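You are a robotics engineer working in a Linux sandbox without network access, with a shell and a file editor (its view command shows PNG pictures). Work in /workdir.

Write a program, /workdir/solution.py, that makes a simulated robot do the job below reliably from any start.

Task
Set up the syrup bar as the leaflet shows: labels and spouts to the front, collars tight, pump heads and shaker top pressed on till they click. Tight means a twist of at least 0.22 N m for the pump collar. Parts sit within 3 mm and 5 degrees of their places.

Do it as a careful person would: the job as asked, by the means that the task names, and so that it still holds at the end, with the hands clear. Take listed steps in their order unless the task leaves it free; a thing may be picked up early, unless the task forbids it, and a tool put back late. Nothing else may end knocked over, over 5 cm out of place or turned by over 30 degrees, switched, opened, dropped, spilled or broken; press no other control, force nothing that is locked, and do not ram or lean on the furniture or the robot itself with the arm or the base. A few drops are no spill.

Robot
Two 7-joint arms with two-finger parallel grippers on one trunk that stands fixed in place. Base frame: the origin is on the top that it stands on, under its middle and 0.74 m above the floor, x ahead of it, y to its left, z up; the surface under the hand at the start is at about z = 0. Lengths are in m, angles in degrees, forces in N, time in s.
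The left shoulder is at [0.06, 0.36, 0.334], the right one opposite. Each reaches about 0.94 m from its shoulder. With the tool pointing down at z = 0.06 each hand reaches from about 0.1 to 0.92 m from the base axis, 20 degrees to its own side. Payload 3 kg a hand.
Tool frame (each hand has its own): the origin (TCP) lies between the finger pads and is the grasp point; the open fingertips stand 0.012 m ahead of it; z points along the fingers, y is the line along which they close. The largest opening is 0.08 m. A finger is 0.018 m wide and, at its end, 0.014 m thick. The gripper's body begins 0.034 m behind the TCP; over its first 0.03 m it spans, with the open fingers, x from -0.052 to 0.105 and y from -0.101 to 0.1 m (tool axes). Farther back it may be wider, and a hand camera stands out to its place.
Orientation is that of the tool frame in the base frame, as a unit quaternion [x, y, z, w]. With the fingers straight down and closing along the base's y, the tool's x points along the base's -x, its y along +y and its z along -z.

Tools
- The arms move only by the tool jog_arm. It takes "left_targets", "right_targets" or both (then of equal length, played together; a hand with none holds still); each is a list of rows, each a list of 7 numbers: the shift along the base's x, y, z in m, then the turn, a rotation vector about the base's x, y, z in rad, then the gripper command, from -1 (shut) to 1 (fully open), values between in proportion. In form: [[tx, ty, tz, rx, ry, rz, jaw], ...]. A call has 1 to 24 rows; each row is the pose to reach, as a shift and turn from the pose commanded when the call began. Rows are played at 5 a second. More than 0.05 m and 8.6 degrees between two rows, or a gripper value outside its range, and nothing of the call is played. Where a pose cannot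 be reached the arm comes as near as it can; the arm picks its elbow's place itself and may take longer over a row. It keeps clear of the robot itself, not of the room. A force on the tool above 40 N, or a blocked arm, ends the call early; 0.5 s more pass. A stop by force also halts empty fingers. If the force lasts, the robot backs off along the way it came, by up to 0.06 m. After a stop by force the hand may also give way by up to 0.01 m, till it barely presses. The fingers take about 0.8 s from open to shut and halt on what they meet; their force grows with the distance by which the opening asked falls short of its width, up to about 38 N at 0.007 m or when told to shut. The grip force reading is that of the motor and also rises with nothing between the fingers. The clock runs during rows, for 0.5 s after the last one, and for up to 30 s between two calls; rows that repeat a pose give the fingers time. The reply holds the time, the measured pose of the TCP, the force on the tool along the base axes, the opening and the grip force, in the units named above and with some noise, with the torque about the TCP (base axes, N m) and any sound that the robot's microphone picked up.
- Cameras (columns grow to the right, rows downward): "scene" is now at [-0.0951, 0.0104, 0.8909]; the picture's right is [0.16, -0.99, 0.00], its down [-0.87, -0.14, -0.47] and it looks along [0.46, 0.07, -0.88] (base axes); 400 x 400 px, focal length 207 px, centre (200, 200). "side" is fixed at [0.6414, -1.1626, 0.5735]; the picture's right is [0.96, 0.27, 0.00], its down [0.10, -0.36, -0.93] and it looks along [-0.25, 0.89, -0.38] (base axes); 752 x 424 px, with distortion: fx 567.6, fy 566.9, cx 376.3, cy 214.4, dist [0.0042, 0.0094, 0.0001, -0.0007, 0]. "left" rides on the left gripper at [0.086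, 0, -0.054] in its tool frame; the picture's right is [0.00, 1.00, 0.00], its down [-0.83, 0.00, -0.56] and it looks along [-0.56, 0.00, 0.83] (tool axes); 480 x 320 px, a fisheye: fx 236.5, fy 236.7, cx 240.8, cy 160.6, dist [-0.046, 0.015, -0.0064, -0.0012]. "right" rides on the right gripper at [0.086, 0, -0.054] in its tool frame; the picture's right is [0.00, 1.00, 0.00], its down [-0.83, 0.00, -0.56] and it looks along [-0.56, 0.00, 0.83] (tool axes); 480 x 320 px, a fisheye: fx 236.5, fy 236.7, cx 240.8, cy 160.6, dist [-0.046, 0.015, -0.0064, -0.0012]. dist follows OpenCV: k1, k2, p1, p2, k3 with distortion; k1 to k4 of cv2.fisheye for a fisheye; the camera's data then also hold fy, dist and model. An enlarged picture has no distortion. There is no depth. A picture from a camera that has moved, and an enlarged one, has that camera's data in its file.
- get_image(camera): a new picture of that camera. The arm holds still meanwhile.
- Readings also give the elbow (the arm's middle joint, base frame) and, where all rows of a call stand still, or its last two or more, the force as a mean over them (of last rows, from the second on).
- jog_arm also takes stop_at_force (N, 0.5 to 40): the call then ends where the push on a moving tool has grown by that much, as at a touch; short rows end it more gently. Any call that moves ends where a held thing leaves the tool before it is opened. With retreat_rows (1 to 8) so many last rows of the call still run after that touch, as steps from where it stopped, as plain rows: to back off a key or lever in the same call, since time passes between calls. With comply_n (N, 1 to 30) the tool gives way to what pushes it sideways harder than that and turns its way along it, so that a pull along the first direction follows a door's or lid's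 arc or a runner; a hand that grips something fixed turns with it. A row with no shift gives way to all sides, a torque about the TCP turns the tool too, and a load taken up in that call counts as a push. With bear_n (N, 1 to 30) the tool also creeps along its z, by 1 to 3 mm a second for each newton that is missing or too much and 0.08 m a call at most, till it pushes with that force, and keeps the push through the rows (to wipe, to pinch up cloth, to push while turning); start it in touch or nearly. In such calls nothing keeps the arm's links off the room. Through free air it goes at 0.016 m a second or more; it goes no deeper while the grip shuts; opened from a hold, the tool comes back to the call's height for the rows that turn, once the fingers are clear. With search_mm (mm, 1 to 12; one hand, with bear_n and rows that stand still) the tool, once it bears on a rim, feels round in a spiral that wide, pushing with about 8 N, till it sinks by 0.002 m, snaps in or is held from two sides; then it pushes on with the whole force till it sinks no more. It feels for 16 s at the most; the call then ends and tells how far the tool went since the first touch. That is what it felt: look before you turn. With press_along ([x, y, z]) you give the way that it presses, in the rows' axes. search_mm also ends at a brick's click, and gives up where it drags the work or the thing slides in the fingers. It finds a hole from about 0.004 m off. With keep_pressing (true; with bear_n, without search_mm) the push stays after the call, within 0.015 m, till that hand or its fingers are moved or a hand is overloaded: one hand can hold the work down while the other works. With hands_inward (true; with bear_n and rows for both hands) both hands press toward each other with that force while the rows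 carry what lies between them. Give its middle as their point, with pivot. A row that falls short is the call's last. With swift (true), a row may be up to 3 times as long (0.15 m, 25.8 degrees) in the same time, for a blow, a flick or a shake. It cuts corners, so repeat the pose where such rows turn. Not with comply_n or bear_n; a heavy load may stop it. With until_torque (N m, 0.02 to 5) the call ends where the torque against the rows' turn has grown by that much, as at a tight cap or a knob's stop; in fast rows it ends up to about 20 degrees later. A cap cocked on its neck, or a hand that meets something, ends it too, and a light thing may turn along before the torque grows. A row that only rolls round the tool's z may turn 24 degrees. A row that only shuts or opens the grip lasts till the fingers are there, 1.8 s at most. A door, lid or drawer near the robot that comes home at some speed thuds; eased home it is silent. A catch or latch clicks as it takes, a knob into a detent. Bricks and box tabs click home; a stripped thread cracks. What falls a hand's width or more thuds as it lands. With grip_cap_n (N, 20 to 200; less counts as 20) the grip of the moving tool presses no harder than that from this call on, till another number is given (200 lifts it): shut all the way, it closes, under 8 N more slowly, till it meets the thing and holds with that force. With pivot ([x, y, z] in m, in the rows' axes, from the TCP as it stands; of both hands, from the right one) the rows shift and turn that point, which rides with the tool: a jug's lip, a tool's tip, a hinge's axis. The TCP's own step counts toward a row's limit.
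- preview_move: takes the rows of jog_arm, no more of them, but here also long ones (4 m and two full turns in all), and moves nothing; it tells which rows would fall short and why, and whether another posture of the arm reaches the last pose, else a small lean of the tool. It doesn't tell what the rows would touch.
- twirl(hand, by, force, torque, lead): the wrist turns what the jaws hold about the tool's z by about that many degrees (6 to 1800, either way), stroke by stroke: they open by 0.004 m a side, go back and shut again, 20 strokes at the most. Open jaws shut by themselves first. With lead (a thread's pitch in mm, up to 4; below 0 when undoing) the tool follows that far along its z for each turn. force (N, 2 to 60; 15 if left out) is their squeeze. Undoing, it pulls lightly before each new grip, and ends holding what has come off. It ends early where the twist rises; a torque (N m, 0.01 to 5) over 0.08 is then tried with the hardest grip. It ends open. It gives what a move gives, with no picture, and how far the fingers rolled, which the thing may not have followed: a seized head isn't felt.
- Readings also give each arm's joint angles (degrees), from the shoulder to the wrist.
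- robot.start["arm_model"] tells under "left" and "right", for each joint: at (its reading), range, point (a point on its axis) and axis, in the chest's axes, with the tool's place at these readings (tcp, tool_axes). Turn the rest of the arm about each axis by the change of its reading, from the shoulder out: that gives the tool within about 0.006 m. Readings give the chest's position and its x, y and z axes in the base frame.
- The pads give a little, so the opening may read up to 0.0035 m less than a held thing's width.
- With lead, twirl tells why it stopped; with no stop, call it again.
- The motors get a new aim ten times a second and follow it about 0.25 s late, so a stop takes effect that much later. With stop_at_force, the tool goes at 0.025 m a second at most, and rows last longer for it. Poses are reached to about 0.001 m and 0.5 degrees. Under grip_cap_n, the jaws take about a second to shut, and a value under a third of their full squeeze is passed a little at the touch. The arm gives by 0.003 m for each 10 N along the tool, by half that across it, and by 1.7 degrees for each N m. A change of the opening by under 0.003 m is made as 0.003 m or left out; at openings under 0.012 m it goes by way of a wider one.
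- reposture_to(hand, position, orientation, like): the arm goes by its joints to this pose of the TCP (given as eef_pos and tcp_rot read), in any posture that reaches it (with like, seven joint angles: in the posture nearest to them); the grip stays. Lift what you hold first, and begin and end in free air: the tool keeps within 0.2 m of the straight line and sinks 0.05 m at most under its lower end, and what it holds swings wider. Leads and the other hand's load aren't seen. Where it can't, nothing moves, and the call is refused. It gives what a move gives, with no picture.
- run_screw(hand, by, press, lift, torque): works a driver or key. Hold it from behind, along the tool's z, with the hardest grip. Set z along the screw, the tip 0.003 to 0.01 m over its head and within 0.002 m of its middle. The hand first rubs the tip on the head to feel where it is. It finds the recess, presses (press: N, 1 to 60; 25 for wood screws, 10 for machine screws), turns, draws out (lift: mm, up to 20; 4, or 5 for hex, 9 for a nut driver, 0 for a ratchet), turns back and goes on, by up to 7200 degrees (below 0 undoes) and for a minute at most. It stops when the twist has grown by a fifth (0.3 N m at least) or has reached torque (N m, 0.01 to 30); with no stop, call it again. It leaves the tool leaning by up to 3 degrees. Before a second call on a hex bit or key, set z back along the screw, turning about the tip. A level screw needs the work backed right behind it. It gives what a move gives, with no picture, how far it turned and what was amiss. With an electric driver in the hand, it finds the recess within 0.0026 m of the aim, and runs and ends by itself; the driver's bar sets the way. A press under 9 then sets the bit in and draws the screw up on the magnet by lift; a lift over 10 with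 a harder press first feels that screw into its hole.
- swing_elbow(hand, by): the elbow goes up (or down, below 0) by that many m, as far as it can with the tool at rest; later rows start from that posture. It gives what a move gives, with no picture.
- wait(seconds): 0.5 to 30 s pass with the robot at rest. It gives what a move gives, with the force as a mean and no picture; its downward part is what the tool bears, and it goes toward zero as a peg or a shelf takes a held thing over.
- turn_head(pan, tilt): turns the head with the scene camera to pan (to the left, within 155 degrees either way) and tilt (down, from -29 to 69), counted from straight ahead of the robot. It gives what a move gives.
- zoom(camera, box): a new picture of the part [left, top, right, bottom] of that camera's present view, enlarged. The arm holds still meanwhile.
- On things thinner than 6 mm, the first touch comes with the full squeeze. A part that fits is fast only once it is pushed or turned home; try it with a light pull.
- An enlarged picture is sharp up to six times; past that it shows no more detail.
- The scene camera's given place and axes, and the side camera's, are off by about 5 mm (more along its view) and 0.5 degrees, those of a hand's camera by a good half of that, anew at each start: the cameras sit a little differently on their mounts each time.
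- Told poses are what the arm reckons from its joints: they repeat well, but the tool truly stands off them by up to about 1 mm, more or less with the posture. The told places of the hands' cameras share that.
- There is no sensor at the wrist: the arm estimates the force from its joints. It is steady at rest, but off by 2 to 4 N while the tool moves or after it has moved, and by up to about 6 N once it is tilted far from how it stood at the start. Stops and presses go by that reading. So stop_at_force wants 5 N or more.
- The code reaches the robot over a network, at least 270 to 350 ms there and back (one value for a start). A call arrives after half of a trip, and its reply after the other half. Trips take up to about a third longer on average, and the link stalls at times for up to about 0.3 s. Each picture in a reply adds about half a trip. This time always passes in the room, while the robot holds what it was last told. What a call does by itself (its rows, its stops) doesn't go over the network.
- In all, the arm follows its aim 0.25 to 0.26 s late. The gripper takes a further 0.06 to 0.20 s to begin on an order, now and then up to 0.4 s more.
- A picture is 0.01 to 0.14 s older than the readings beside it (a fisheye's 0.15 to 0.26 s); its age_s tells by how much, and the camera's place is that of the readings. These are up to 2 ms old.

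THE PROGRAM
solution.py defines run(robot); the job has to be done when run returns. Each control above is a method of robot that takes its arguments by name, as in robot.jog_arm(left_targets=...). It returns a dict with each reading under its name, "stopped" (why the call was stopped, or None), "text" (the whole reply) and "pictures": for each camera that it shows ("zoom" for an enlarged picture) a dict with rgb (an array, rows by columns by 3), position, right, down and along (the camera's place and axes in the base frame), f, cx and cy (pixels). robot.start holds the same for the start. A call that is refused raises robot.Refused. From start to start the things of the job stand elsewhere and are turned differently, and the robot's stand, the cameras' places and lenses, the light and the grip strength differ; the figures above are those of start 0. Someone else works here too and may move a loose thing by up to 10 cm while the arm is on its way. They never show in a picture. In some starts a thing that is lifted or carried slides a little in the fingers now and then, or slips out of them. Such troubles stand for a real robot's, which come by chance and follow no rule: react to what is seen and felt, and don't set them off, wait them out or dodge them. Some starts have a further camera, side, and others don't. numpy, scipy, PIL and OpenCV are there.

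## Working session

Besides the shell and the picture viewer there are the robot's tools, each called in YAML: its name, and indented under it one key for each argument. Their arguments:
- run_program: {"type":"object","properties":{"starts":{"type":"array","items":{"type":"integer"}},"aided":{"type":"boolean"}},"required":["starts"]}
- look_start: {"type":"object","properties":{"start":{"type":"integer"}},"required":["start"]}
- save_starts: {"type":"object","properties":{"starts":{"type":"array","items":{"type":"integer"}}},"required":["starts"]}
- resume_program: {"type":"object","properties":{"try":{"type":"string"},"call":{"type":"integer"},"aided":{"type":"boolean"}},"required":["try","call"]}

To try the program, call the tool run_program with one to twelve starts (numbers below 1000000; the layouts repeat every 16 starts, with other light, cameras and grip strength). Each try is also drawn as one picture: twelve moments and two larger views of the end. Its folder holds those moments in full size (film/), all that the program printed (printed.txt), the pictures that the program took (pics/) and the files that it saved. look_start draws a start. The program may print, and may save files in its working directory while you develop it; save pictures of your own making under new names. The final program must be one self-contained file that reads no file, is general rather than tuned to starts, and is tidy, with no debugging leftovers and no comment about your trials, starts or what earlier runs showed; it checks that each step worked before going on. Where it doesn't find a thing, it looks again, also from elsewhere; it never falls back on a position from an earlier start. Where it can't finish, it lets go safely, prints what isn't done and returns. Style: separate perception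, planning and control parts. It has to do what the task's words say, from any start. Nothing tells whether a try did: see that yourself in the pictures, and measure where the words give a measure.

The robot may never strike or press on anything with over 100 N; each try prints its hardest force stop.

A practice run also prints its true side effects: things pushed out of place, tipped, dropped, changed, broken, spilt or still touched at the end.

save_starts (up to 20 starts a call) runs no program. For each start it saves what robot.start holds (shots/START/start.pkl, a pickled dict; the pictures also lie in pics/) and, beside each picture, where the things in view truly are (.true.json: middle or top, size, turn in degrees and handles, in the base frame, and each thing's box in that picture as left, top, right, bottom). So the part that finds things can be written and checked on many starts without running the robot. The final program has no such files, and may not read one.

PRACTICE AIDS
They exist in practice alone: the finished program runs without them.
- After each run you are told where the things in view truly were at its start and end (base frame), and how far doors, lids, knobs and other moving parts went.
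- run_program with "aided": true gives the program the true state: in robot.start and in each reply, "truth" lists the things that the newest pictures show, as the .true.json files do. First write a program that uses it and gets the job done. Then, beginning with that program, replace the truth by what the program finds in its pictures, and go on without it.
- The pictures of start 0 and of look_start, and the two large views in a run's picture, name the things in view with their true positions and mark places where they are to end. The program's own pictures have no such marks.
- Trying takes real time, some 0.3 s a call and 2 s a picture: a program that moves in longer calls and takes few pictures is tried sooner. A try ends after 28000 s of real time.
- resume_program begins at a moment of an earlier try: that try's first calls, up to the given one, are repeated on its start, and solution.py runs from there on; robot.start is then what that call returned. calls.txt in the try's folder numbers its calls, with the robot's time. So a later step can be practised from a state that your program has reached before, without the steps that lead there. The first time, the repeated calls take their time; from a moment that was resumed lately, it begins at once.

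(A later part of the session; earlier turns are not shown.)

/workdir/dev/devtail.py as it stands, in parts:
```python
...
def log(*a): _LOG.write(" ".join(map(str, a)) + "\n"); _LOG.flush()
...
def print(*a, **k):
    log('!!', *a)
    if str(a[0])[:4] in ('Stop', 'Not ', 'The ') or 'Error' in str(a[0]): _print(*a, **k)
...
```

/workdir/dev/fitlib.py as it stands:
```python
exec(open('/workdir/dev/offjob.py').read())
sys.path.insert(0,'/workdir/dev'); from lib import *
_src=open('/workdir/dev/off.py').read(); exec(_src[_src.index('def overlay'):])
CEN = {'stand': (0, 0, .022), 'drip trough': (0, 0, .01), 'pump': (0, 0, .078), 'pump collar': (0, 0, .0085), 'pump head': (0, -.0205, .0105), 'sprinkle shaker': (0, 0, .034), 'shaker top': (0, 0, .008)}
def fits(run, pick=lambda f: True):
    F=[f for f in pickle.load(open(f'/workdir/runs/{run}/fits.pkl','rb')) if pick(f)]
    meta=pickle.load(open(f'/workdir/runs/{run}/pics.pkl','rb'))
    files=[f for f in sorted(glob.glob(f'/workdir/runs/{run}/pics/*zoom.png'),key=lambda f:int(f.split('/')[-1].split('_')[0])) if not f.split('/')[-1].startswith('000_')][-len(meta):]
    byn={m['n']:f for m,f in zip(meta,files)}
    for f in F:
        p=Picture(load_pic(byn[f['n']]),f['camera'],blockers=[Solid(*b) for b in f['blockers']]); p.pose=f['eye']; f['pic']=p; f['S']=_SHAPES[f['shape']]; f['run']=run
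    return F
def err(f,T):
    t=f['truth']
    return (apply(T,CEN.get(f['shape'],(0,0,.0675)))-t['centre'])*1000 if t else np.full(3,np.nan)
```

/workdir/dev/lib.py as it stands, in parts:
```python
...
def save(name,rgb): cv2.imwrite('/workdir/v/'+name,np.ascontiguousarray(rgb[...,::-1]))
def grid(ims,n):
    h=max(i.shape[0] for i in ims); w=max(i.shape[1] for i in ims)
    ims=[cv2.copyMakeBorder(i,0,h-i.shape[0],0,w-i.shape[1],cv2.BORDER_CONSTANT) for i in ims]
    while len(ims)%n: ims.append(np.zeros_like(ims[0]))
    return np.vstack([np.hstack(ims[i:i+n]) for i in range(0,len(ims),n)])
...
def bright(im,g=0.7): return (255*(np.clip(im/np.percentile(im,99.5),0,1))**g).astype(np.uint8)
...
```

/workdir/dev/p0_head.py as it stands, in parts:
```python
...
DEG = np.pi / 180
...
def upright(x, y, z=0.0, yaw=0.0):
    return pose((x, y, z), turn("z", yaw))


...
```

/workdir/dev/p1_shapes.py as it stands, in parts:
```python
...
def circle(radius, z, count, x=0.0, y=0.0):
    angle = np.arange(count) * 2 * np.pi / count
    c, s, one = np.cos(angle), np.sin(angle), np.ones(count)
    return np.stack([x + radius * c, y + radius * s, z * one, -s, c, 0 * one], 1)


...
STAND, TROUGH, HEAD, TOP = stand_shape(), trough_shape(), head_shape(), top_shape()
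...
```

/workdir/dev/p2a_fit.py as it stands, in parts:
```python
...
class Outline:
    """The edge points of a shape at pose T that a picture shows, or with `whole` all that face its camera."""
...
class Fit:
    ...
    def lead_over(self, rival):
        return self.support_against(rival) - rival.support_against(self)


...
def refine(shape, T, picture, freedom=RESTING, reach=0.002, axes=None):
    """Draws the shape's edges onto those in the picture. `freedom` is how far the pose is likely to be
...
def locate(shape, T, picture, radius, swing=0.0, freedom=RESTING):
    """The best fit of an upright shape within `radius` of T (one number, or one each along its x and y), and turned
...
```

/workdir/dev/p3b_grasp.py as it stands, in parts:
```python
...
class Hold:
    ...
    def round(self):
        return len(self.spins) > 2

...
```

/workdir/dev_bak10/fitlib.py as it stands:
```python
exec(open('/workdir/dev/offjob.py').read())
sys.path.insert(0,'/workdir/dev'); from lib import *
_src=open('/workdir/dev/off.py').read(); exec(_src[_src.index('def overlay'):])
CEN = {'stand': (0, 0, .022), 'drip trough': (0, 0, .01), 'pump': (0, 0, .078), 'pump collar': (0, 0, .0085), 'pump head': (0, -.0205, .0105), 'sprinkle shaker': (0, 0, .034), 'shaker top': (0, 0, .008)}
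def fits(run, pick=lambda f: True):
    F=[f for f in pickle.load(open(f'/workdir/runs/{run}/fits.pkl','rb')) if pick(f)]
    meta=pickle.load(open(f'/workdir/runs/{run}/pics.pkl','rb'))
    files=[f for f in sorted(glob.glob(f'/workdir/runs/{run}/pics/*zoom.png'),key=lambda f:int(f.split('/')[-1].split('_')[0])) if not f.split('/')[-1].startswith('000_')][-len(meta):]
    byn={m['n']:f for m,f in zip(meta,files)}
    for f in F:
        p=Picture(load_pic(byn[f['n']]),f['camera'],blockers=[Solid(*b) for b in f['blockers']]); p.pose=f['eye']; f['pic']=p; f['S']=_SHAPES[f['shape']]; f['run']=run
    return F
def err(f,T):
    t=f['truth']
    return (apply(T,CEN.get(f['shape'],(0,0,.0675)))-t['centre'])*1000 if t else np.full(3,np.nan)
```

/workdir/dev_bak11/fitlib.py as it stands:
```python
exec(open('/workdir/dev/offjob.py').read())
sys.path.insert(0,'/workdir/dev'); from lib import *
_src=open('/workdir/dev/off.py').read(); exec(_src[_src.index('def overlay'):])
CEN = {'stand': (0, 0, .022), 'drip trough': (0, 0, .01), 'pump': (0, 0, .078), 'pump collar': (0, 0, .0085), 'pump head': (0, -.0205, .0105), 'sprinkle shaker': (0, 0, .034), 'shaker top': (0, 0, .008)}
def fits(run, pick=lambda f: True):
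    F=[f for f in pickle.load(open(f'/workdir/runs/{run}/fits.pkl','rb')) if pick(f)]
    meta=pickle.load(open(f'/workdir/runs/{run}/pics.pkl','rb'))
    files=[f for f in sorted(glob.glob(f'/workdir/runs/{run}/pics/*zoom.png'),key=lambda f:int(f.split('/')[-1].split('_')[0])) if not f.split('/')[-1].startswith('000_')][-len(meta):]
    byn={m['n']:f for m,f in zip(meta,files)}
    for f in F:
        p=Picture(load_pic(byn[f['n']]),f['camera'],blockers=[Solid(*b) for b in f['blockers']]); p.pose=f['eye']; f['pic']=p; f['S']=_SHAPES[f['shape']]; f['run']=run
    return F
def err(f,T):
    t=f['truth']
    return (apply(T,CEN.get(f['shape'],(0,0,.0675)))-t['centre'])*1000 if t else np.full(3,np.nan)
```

```bash
cd /workdir; export OMP_NUM_THREADS=1 OPENBLAS_NUM_THREADS=1; grep -E "measure stand|calibrated" runs/041_start184/log.txt | head -12; sed -n '/^def overlay/,$p' dev/off.py; cat > dev/t53.py <<'E'
exec(open('/workdir/dev/fitlib.py').read())
run=sys.argv[1]; ims=[]
for f in fits(run,lambda f:f['shape']=='stand' and f['n'] in map(int,sys.argv[2:])):
    p=f['pic']; t=f['truth']; TT=upright(*t['centre'][:2],0,t['yaw']*DEG)
    fit,kept,tr=locate(STAND,f['T'],p,*f['args']),refine(STAND,f['T'],p),refine(STAND,TT,p)
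    print(f['n'],'prior',err(f,f['T']).round(1),'fit',err(f,fit.pose).round(1),'%.2f'%fit.support,'kept',err(f,kept.pose).round(1),'%.2f'%kept.support,'lead %.2f'%fit.lead_over(kept),'from truth',err(f,tr.pose).round(1),'%.2f'%tr.support,'lead %.2f'%tr.lead_over(kept))
    for T in (kept.pose,tr.pose):
        im=cv2.resize(bright(p.rgb),None,fx=1.6,fy=1.6); o=Outline(STAND,T,p)
        for u,v in o.uv: cv2.circle(im,(int(u*1.6),int(v*1.6)),1,(0,255,0),-1)
        ims.append(im)
save('a.png',grid(ims[:4],2))
E
python3 dev/t53.py 041_start184 101 104 118 121
```

```text
   calibrated left ERR [-0.4  0.4 -0. ] yaw 0.1 tilt 0.0/0
   calibrated right ERR [ 1.6 -0.4 -0. ] yaw 0.1 tilt 0.0/0
   calibrated scene ERR [ 1.5 -0.4  0. ] yaw 0.1 tilt 0.0/0
   #69 measure stand 0.66 342 moved [0.5 0.9 0.2] -0.2 ERR [2.1 0.5 0.2] yaw -0.1 tilt 0.0/0
   #72 measure stand 0.66 330 moved [ 0.1 -0.1 -0.1] 0.0 ERR [ 2.2  0.5 -0.1] yaw -0.1 tilt 0.0/0
   #101 measure stand 0.55 371 moved [ 0.8  0.7 -0. ] -0.2 ERR [ 3.   1.2 -0. ] yaw -0.4 tilt 0.0/0
   #104 measure stand 0.62 374 moved [ 0.2 -0.5 -0. ] 0.2 ERR [ 3.2  0.7 -0. ] yaw -0.2 tilt 0.0/0
   #118 measure stand 0.55 378 moved [-0.1  0.4 -0. ] -0.2 ERR [ 3.2  1.1 -0. ] yaw -0.4 tilt 0.0/0
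   #121 measure stand 0.61 392 moved [ 0.1 -0.2 -0.1] 0.3 ERR [ 3.2  1.  -0.1] yaw -0.2 tilt 0.0/0
   #147 measure stand 0.72 618 moved [-4.  -0.5 -0.1] 0.2 ERR [-0.8  0.5 -0.1] yaw 0.1 tilt 0.0/0
   #150 measure stand 0.71 621 moved [ 0.7 -0.2 -0. ] 0.0 ERR [-0.2  0.3 -0. ] yaw 0.1 tilt 0.0/0
   #173 measure stand 0.63 589 moved [-0.3  0.1 -0. ] -0.0 ERR [-0.4  0.3 -0. ] yaw 0.1 tilt 0.0/0
def overlay(shape,T,pic,g=0.6,win=0.0006,im=None):
    im=bright(pic.rgb,g).copy() if im is None else im; o=Outline(shape,T,pic)
    if len(o.points)>5:
        off,sure,_=o.match(win)
        for (u,v),s in zip(o.uv,sure): cv2.circle(im,(int(round(u*8)),int(round(v*8))),6,(0,255,0) if s>0.4 else (255,0,0),-1,cv2.LINE_AA,3)
    return im
def desc(T): return f'xyz {T[:3,3]*1000} yaw {np.degrees(yaw_of(T)):.2f} lean {np.degrees(lean_of(T)):.2f}'
def edge_report(shape,items,win=0.001,names=None):
    """per edge: best offsets (horizontal normal/radial, z) in mm"""
    acc={}
    for T,pic in items:
        eye=apply(inverse(T),pic.eye); rows=shape.edges(eye); ids=np.concatenate([[i if i<len(shape.creases) else -1-int(round(np.hypot(*r[0,:2])*1e4))]*len(r) for i,r in enumerate(rows)])
        o=Outline(shape,T,pic)
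        if len(o.points)<6: continue
        off,sure,d=o.match(win); d=d@T[:3,:3]
        vert=np.abs(o.local[:,5])>0.9
        n=np.where(vert[:,None],unit(o.local[:,:3]*[1,1,0]),np.cross(o.local[:,3:],UP))
        for k in np.unique(ids[o.index]):
            m=ids[o.index]==k; acc.setdefault(k,[]).append(np.c_[(d*n).sum(1)[m],d[m,2],off[m],sure[m]])
    out={}
    for k,v in sorted(acc.items()):
        v=np.vstack(v); w=v[:,3]; x=np.zeros(2)
        for _ in range(6):
            ww=w/(1+((v[:,2]-v[:,:2]@x)/0.0002)**2); x=np.linalg.solve(v[:,:2].T@(v[:,:2]*ww[:,None])+0.05*np.eye(2),v[:,:2].T@(ww*v[:,2]))
        r=v[:,2]-v[:,:2]@x
        out[k]=(x*1000,w.mean(),np.median(np.abs(r[w>0.2]))*1000 if (w>.2).any() else 9,len(v))
    return out
def fit_dims(build,D,free,T,pics,mounts=None,wins=(0.003,0.002,0.0015,0.001,0.001,0.0007,0.0007,0.0005,0.0005,0.0005),calib=False,tfree=(0.02,0.02,1e-5,1e-5,1e-5,0.5),dsig=0.003):
    D=dict(D); D0=dict(D); n=len(free); cams=list(HANDS); st=np.zeros(6+12)
    if mounts:
        for i,c in enumerate(cams): st[6+6*i:12+6*i]=np.r_[mounts[c][:3,3],Rotation.from_matrix(mounts[c][:3,:3]).as_rotvec()]
    for win in wins:
        sh=build(D); sp=np.r_[tfree,([.003]*3+[.006]*3)*2 if calib else [1e-7]*12,[dsig]*n]
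        N=np.diag(sp**-2.); g=np.zeros(18+n); g[18:]=-np.array([D[k]-D0[k] for k in free])/dsig**2; TT=T@twist(st[:6]); S=[]
        alts=[build({**D,k:D[k]+1e-7}) for k in free]
        for p in pics:
            k=6+6*cams.index(p.camera); p.pose=p.told@twist(st[k:k+6]); o=Outline(sh,TT,p); eye=apply(inverse(TT),p.eye)
            if len(o.points)<6: continue
            off,sure,d=o.match(win); J=np.zeros((len(off),18+n)); J[:,:6]=levers(o.points,d,TT); J[:,k:k+6]=-levers(o.points,d,p.pose)
            base=np.vstack(sh.edges(eye))
            for j,a in enumerate(alts):
                e=np.vstack(a.edges(eye))
                if len(e)==len(base): J[:,18+j]=(((e-base)[o.index,:3]/1e-7)@TT[:3,:3].T*d).sum(1)
            w=sure/(0.6*win)**2; N+=J.T@(J*w[:,None]); g+=J.T@(w*off); S.append(sure.mean())
        x=np.linalg.solve(N,g); st+=x[:18]
        for j,k in enumerate(free): D[k]+=x[18+j]
    sd=np.sqrt(np.diag(np.linalg.inv(N)))[18:]
    print(' '.join(f'{k}={D[k]*1000:.2f}({s*1000:.2f})' for k,s in zip(free,sd)),'support',np.array(S))
    return D,T@twist(st[:6]),{c:twist(st[6+6*i:12+6*i]) for i,c in enumerate(cams)}
101 prior [ 2.2  0.5 -0. ] fit [-0.8  0.9 -0. ] 0.65 kept [ 3.   1.2 -0. ] 0.55 lead 0.14 from truth [-0.8  0.9 -0. ] 0.65 lead 0.15
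104 prior [ 3.   1.2 -0. ] fit [-0.5  0.5 -0. ] 0.64 kept [ 3.2  0.7 -0. ] 0.62 lead 0.02 from truth [-0.5  0.5 -0. ] 0.64 lead 0.02
118 prior [ 3.2  0.7 -0. ] fit [-0.7  0.8 -0.1] 0.65 kept [ 3.2  1.1 -0. ] 0.55 lead 0.13 from truth [-0.7  0.8 -0.1] 0.65 lead 0.13
121 prior [ 3.2  1.1 -0. ] fit [ 3.1  4.2 -0. ] 0.61 kept [ 3.2  1.  -0.1] 0.61 lead 0.02 from truth [-0.4  0.8 -0.1] 0.59 lead -0.04
```

View /workdir/v/a.png

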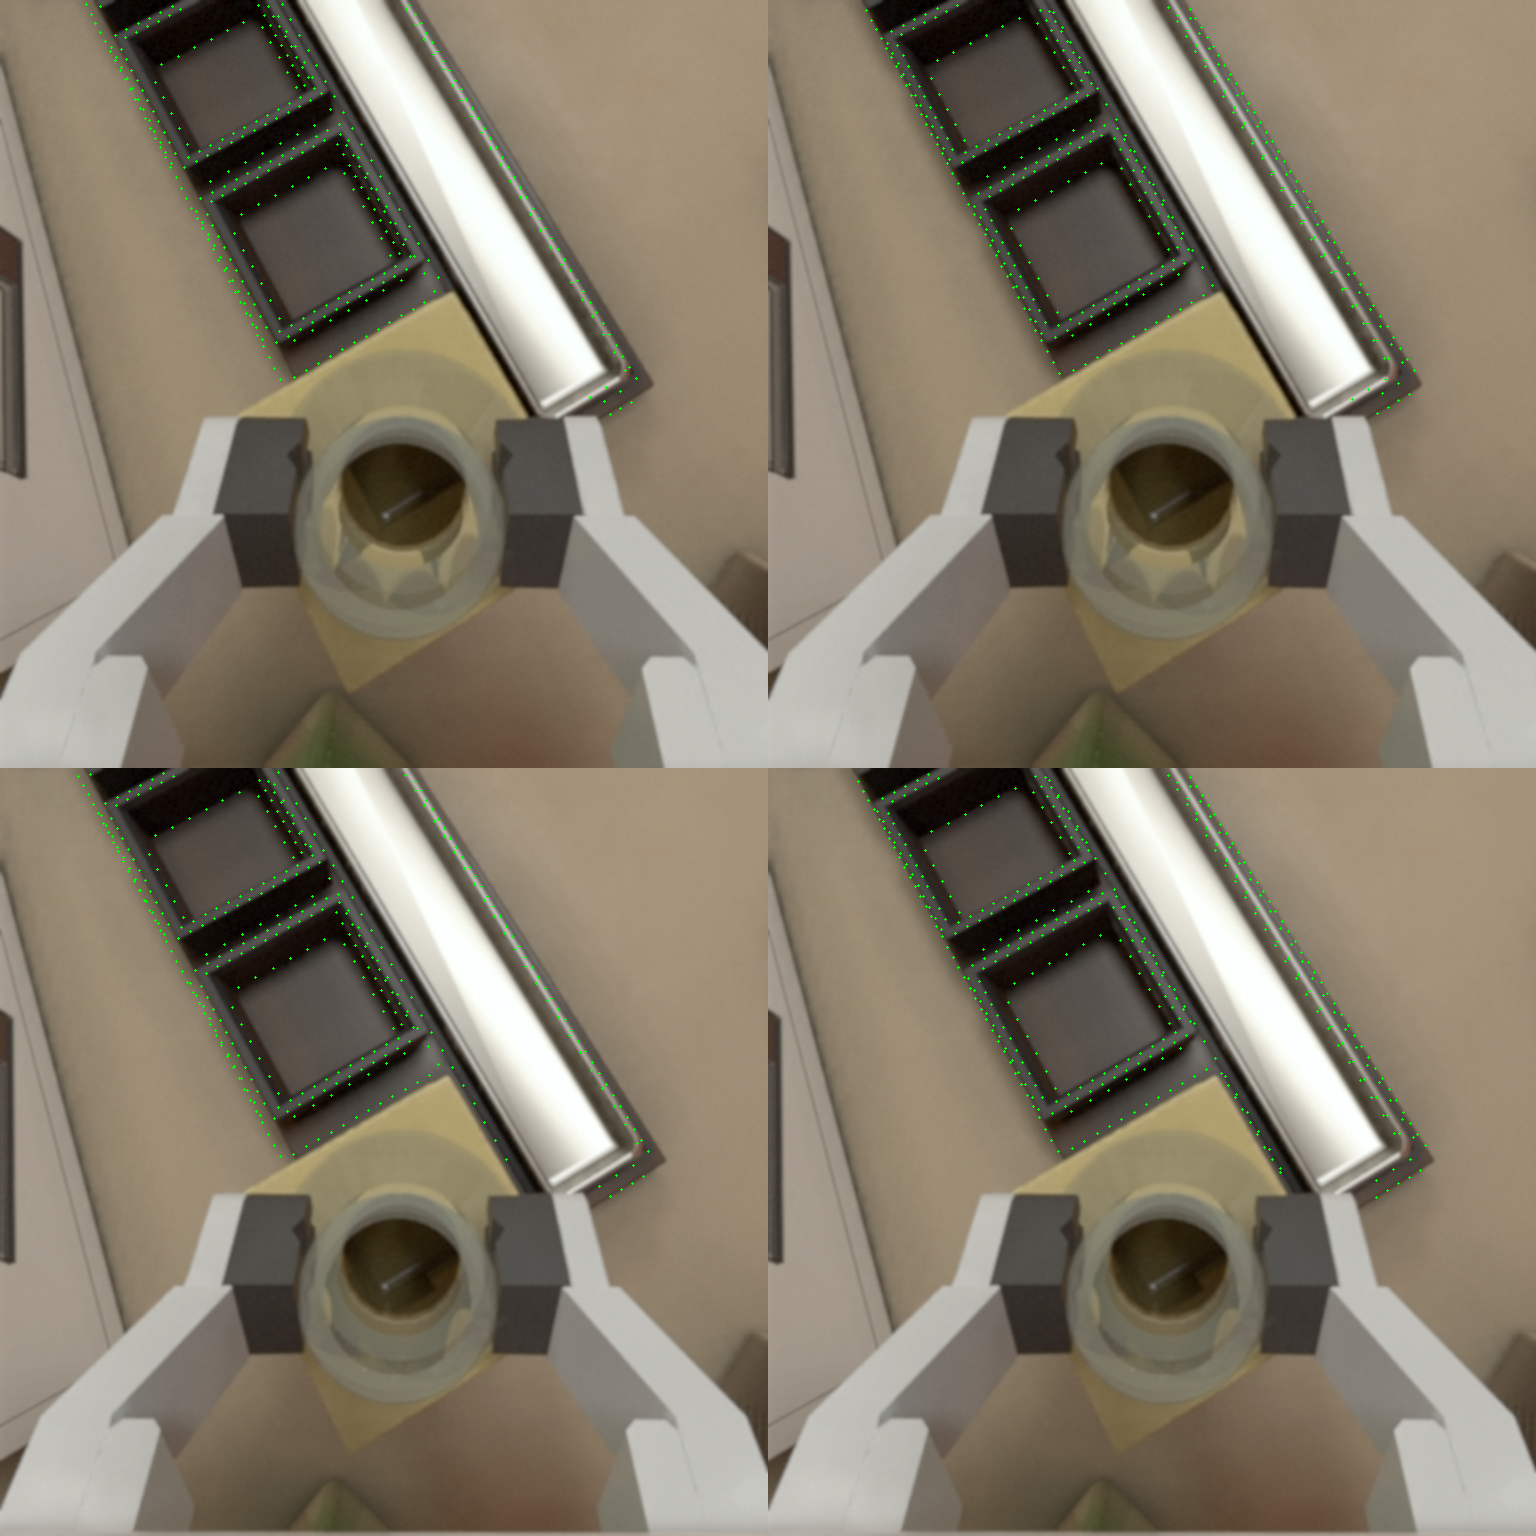

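```bash
cd /workdir; cat > dev/ctx <<'E'
#!/bin/bash
# ctx RUN PATTERN before after
n=$(grep -n -- "$2" /workdir/runs/$1/log.txt | head -${K:-1} | tail -1 | cut -d: -f1); sed -n "$((n-$3)),$((n+$4))p" /workdir/runs/$1/log.txt | grep -v "zoom {" | sed -E "s/ T \[[^]]*\]//; s/ q \[[^]]*\]//; s/the force on the tool changed.*/FORCE/; s/ t [0-9.]+ p/ p/; s/'//g; s/,//g; s/ +/ /g; s/jog_arm/jog/; s/reposture_to/rep/; s/stop_at_force: /F/; s/ press_along: \[0 0 -1\]//; s/ \((left|right) hand\)//" | cut -c1-${W:-200}
E
chmod +x dev/ctx; grep -E "measure stand|calibrated" runs/041_start186/log.txt | head -14;  dev/ctx 041_start186 '!! choc' 16 0 | grep -E "in hand|search|!!"; echo; dev/ctx 041_start186 '!! pump' 24 22; echo;  dev/ctx 041_start195 '!! shaker' 16 16
```

```text
   calibrated left ERR [ 0.1 -0.7 -0. ] yaw -0.6 tilt 0.0/0
   calibrated right ERR [ 0.1  2.4 -0. ] yaw -0.9 tilt 0.0/0
   calibrated scene ERR [ 0.1  2.4 -0. ] yaw -0.9 tilt 0.0/0
   #106 measure stand 0.77 282 moved [-0.6 -0.9 -0.5] 0.0 ERR [-0.5  1.5 -0.5] yaw -0.8 tilt 0.0/0
   #109 measure stand 0.8 310 moved [-0.2 -0.1 -0.5] 0.0 ERR [-0.8  1.4 -0.5] yaw -0.8 tilt 0.0/0
   #137 measure stand 0.84 646 moved [ 0.2 -1.9 -0.1] 0.2 ERR [-0.6 -0.5 -0.1] yaw -0.6 tilt 0.0/0
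   #140 measure stand 0.81 645 moved [-0.4 -0.1 -0.1] -0.0 ERR [-1.  -0.6 -0.1] yaw -0.7 tilt 0.0/0
   #165 measure stand 0.61 300 moved [-0.  -0.2 -0.1] -0.2 ERR [-1.  -0.8 -0.1] yaw -0.9 tilt 0.0/0
   #168 measure stand 0.56 320 moved [-0.1 -0.2 -0.1] 0.0 ERR [-1.1 -1.  -0.2] yaw -0.9 tilt 0.0/0
   #180 measure stand 0.61 314 moved [-0.2  0.  -0.1] -0.0 ERR [-1.3 -0.9 -0.1] yaw -0.9 tilt 0.0/0
   #183 measure stand 0.59 329 moved [-0.   0.  -0.1] -0.1 ERR [-1.3 -0.9 -0.1] yaw -1.0 tilt 0.0/0
   #208 measure stand 0.7 463 moved [ 0.6  3.1 -0.1] 0.1 ERR [-0.8  2.2 -0.1] yaw -0.8 tilt 0.0/0
   #211 measure stand 0.64 442 moved [-0.   0.2 -0.2] -0.0 ERR [-0.8  2.4 -0.2] yaw -0.9 tilt 0.0/0
   #238 measure stand 0.75 674 moved [ 0.7 -3.3 -0. ] 0.2 ERR [-0.1 -0.9 -0. ] yaw -0.7 tilt 0.0/0
 #168 in hand 0.72 201 [ 0.1 0.2 -0.3] [-0.2 0.1 0. ] ERR [-0.3 2.7 -0.2] yaw 0.2 tilt 0.1/0 | before ERR [ 0.1 2.8 -0.4] yaw 0.2 tilt 0.3/0
#178 jog {bear_n: 12 search_mm: 4} r d=[0. 0. 0.] j=-1.00 n=3 p [0.4862 0.1095 0.1747] F [0.0 -2.1 2.9] w 0.0278 42.2 the right tool went since the first touch: [-0.0015 -0.0006 -0.0014]
!! chocolate flask: the chocolate flask does not go in

 #319 measure pump 0.73 309 moved [ 3. -4. 0.] 0.4 ERR [-0.2 -0.2 0. ] yaw -0.0 tilt 0.1/0
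#320 jog l d=[ 5.6 -8.4 -19.3] j=-0.25 n=2 p [0.4743 -0.325 0.1886] F [-2.1 1.4 1.8] w 0.0302 0.1 
#321 jog {F10} l d=[ 6.5 -11.2 -48.3] j=-0.25 n=3 p [0.4808 -0.3362 0.1399] F [-1.5 1.3 2.4] w 0.0302 0.0 
 #322 measure pump 0.75 304 moved [ 0.3 -1.2 -0. ] 0.1 ERR [ 0.2 -1.3 -0. ] yaw 0.0 tilt 0.0/0
#323 jog l d=[ 0.3 -0.7 -0.3] j=-0.25 n=1 p [0.4808 -0.337 0.1386] F [-2.0 0.6 3.4] w 0.0302 0.0 
#324 jog l d=[ 0.3 -0.2 0.5] j=-0.25 n=1 p [0.4813 -0.3371 0.1402] F [-2.5 1.1 2.5] w 0.0302 0.0 
#325 jog l d=[0. 0. 0.] j=-1.00 n=1 p [0.4813 -0.3371 0.1401] F [-2.5 1.1 2.6] w 0.0112 42.3 
#326 jog l d=[ 0. 0. 140.] j=-1.00 n=10 p [0.4816 -0.3366 0.2802] F [-1.7 0.7 1.2] w 0.0104 41.7 
#327 rep l p [0.4847 0.0361 0.3142] F [-0.4 0.5 1.9] w 0.0104 41.9 dq 2 
 #328 in hand 0.3 302 [-0.6 -1.5 -0. ] [-0.1 -0. 0.8] ERR [ 1.4 -2.3 21.2] yaw 0.0 tilt 0.4/1 | before ERR [ 1.6 -1. 21. ] yaw -0.0 tilt 0.3/1
 #328 measure raspberry flask 0.57 218 moved [ 0.2 -0.1 0. ] 0.4 ERR [ 1.2 -1.7 -0.5] yaw -0.6 tilt 0.0/0
#329 jog l d=[ 0.5 1.6 -0.2] j=-1.00 n=1 p [0.485 0.0378 0.3144] F [0.0 -0.3 2.7] w 0.0104 41.8 
#330 jog {F8} l d=[ 0. 0. -97.] j=-1.00 n=5 p [0.485 0.0374 0.2168] F [-2.6 -0.8 3.6] w 0.0104 42.1 
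 #331 in hand 0.27 303 [-0.2 -0.3 -0. ] [ 0.1 0. -1. ] ERR [ 0.4 -3.1 20.9] yaw 0.0 tilt 0.5/1 | before ERR [ 0.6 -2.5 20.8] yaw -0.0 tilt 0.2/1
 #331 measure raspberry flask 0.68 192 moved [-0.7 -0.2 -0. ] 0.5 ERR [ 0.5 -1.8 -0.5] yaw -0.1 tilt 0.0/0
#332 jog l d=[-0.7 0.1 -0.1] j=-1.00 n=1 p [0.4849 0.0372 0.217] F [-3.3 -0.6 2.5] w 0.0104 42.0 
#333 jog {F8} l d=[ 0. 0. -17.] j=-1.00 n=1 p [0.4844 0.0374 0.2001] F [-1.8 0.2 0.4] w 0.0104 41.8 
#334 jog {F7} l d=[ 0. 0. -38.4] j=-1.00 n=20 p [0.4846 0.0368 0.1905] F [-1.5 0.9 2.3] w 0.0104 42.3 stopped in row 8: FORCE
#335 jog {F11} l d=[ 0. 0. -31.2] j=-1.00 n=16 p [0.485 0.0368 0.1905] F [-1.0 1.8 1.0] w 0.0104 41.6 stopped in row 4: FORCE
#336 jog {bear_n: 12 search_mm: 4} l d=[0. 0. 0.] j=-1.00 n=3 p [0.485 0.0374 0.1894] F [-2.9 -0.5 10.8] w 0.0104 41.8 the left tool went since the first touch: [-0.0002 0.0005 -0.001]
!! pump of the raspberry flask: the pump does not go in
#337 jog l d=[ -0.3 -0.1 124.5] r1.2 j=-1.00 n=7 p [0.4846 0.0387 0.3097] F [-0.4 -1.7 1.7] w 0.0104 42.1 
 #338 in hand 0.56 335 [ 5.9 1. 18.9] [ 0.1 -0.5 -1.9] ERR [ 0.1 -1.5 1. ] yaw -0.0 tilt 0.5/1 | before ERR [ 0.2 -2.2 20.7] yaw -0.0 tilt 0.3/1
 #338 measure raspberry flask 0.57 205 moved [-0.3 0.5 0. ] 1.0 ERR [ 0.2 -1.3 -0.5] yaw 1.9 tilt 0.0/0
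#339 jog l d=[-0. -2.5 24. ] j=-1.00 n=2 p [0.4843 0.0362 0.3337] F [-1.0 0.5 -0.1] w 0.0104 42.1 
#340 jog {F8} l d=[ 0. 0. -97.] j=-1.00 n=5 p [0.4849 0.0359 0.2365] F [-1.8 -0.1 2.5] w 0.0104 41.4 
 #341 in hand 0.52 338 [ 1.6 -0.3 0.1] [-0. 0. 0.4] ERR [-1. -0.9 0.3] yaw 0.0 tilt 0.2/0 | before ERR [ 0.3 -1.6 0.8] yaw -0.0 tilt 0.2/0
 #341 measure raspberry flask 0.61 191 moved [-0.1 -0.3 0. ] -1.6 ERR [ 0.1 -1.6 -0.5] yaw 0.3 tilt 0.0/0
#342 jog l d=[ 1.3 -0.9 0.5] j=-1.00 n=1 p [0.4858 0.0348 0.2364] F [-1.2 0.5 2.6] w 0.0104 42.1 
#343 jog {F8} l d=[ 0. 0. -17.] j=-1.00 n=1 p [0.4858 0.0348 0.2202] F [-2.3 0.7 3.7] w 0.0104 41.6 
#344 jog l d=[ 0. 0.3 -0. ] j=-1.00 n=1 p [0.4858 0.0348 0.2201] F [-2.4 0.7 3.5] w 0.0104 41.8 
#345 jog l d=[0. 0.3 0. ] j=-1.00 n=1 p [0.486 0.0356 0.2198] F [-1.5 1.2 3.3] w 0.0104 42.2 
#346 jog {F7} l d=[ 0. 0. -37.8] j=-1.00 n=19 p [0.4861 0.0354 0.1894] F [-3.4 0.1 2.9] w 0.0104 41.9 stopped in row 18: FORCE
#347 jog l d=[0. 0. 0.] j=-0.25 n=1 p [0.4861 0.0354 0.1893] F [-3.6 0.3 2.4] w 0.0304 0.0 
#348 jog l d=[-15.1 9.5 67.7] j=-0.25 n=4 p [0.4709 0.0454 0.2571] F [-2.7 0.2 1.3] w 0.0304 0.0 
 #349 measure pump 0.59 174 moved [ 0.8 -0.2 0. ] 0.0 ERR [-0.1 -0.8 0. ] yaw -0.0 tilt 0.0/0
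 done pump of the raspberry flask [(raspberry s [0.484 0.037 0.084] -93.0 0) (pump [0.485 0.036 0.113] -78.0 0)]
== pump of the mint flask
CHECKPOINT 349 cpu 141 real 789
#350 rep l p [0.3891 0.2071 0.8425] F [-1.3 0.3 3.6] w 0.0304 0.1 dq 1 

#601 rep l p [0.2125 -0.3062 0.1271] F [0.7 -0.4 0.5] w 0.0452 36.6 dq 0 
#602 rep l p [0.1982 -0.2672 0.218] F [1.4 -0.7 2.8] w 0.0452 36.8 dq 1 
#603 rep l p [0.2954 -0.208 0.2787] F [1.0 0.1 2.5] w 0.0452 37.1 dq 0 
#604 rep l p [0.3819 -0.0867 0.2949] F [2.5 -0.7 2.2] w 0.0452 36.6 dq 5 
#605 rep l p [0.4535 0.0151 0.2546] F [2.0 -1.4 1.7] w 0.0452 36.9 dq 3 
#606 rep l p [0.3673 -0.0045 0.1403] F [3.0 -0.4 2.9] w 0.0452 36.9 dq 2 
 #607 in hand 0.67 135 [ 0.8 -0. -0.4] [-0. -0.2 0.1] | before 
 #607 measure sprinkle shaker 0.3 263 moved [-0.1 0.1 0. ] -0.0 ERR [ 1.5 -1.8 0. ] yaw -0.0 tilt 0.0/0
#608 jog l d=[-0.5 -0.7 0. ] j=-1.00 n=1 p [0.3666 -0.0043 0.1404] F [2.9 -0.1 3.0] w 0.0452 37.1 
#609 jog {F8} l d=[ 0. 0. -37.] j=-1.00 n=2 p [0.367 -0.0044 0.1031] F [1.9 1.0 2.0] w 0.0452 36.8 
#610 jog l d=[-0.2 -0.1 0.2] j=-1.00 n=1 p [0.367 -0.0043 0.1032] F [1.9 1.0 1.9] w 0.0452 37.3 
#611 jog l d=[-0.2 -0.2 0.1] j=-1.00 n=1 p [0.3665 -0.0048 0.1033] F [2.4 0.8 1.5] w 0.0452 36.8 
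#612 jog {F7} l d=[ 0. 0. -20.1] j=-1.00 n=11 p [0.3666 -0.0047 0.1006] F [2.1 0.9 2.5] w 0.0452 37.2 stopped in row 4: FORCE
#613 jog {F11} l d=[ 0. 0. -19.8] j=-1.00 n=10 p [0.3666 -0.0047 0.1002] F [2.0 0.8 2.1] w 0.0452 36.4 stopped in row 3: FORCE
#614 jog {bear_n: 12 search_mm: 4} l d=[0. 0. 0.] j=-1.00 n=3 p [0.3691 -0.003 0.0971] F [0.1 -0.2 12.1] w 0.0452 36.7 the left tool went since the first touch: [0.0024 0.002 -0.0028]
!! shaker top: the shaker top does not go in
#615 jog l d=[-2.5 -1.6 43.3] r4.0 j=-1.00 n=3 p [0.3655 -0.0039 0.1366] F [2.9 0.6 2.1] w 0.0454 37.0 
 #616 in hand 0.56 163 [ 2.1 1.1 -3.1] [-0.3 -9.8 -5.2] | before 
 #616 measure sprinkle shaker 0.4 263 moved [-1.1 0.4 0. ] -0.0 ERR [ 0.4 -0.4 0. ] yaw 0.0 tilt 0.0/0
#617 jog l d=[-2.3 -2.3 1.4] r9.9 j=-1.00 n=2 p [0.3632 -0.0069 0.1389] F [1.5 0.3 2.9] w 0.0452 36.8 
#618 jog {F8} l d=[ 0. 0. -37.] j=-1.00 n=2 p [0.3631 -0.0068 0.1019] F [2.4 1.3 3.0] w 0.0452 36.7 
#619 jog l d=[ 0.1 0.4 -0.5] j=-1.00 n=1 p [0.3632 -0.0068 0.1007] F [2.1 0.9 3.1] w 0.0452 36.8 
#620 jog l d=[0. 0.4 0.2] j=-1.00 n=1 p [0.3633 -0.0058 0.1021] F [2.3 0.6 3.1] w 0.0452 37.3 
#621 jog l d=[-0. -0.2 -0.6] j=-1.00 n=1 p [0.3632 -0.0059 0.1007] F [2.3 0.2 3.3] w 0.0452 37.1 
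#622 jog {F7} l d=[ 0. 0. -19.9] j=-1.00 n=10 p [0.3644 -0.0062 0.09] F [1.5 0.4 4.9] w 0.0452 37.4 stopped in row 8: FORCE
#623 jog {F22} l d=[ 0. 0. -18.2] j=-1.00 n=10 p [0.3635 -0.0062 0.0882] F [1.0 0.6 4.6] w 0.0452 37.3 heard: snap | stopped in row 7: FORCE
#624 jog l d=[0. 0. 0.] j=0.60 n=1 p [0.3635 -0.0062 0.0881] F [2.3 0.5 2.5] w 0.0643 0.1 
#625 jog l d=[ 8.4 18. 67.1] j=0.60 n=4 p [0.3717 0.012 0.1548] F [0.4 -0.1 1.5] w 0.0643 0.1 
#626 rep l p [0.3902 0.0388 0.2358] F [1.1 2.0 2.2] w 0.0643 0.2 dq 0 
 #627 measure shaker top 0.76 318 moved [0.5 0.7 0.1] -7.8 
```

```bash
cd /workdir; ls; cp -r dev dev_bak12; wc -l dev/p*.py
```

```text
__pycache__
dev
dev_bak1
dev_bak10
dev_bak11
dev_bak2
dev_bak3
dev_bak4
dev_bak5
dev_bak6
dev_bak7
dev_bak8
dev_bak9
pics
runs
shots
solution.py
start0
v
   131 dev/p0_head.py
   226 dev/p1_shapes.py
   327 dev/p2a_fit.py
   167 dev/p2b_find.py
   310 dev/p3_plan.py
   379 dev/p3b_grasp.py
   156 dev/p4_move.py
   351 dev/p5_scout.py
   432 dev/p6_job.py
  2479 total
```

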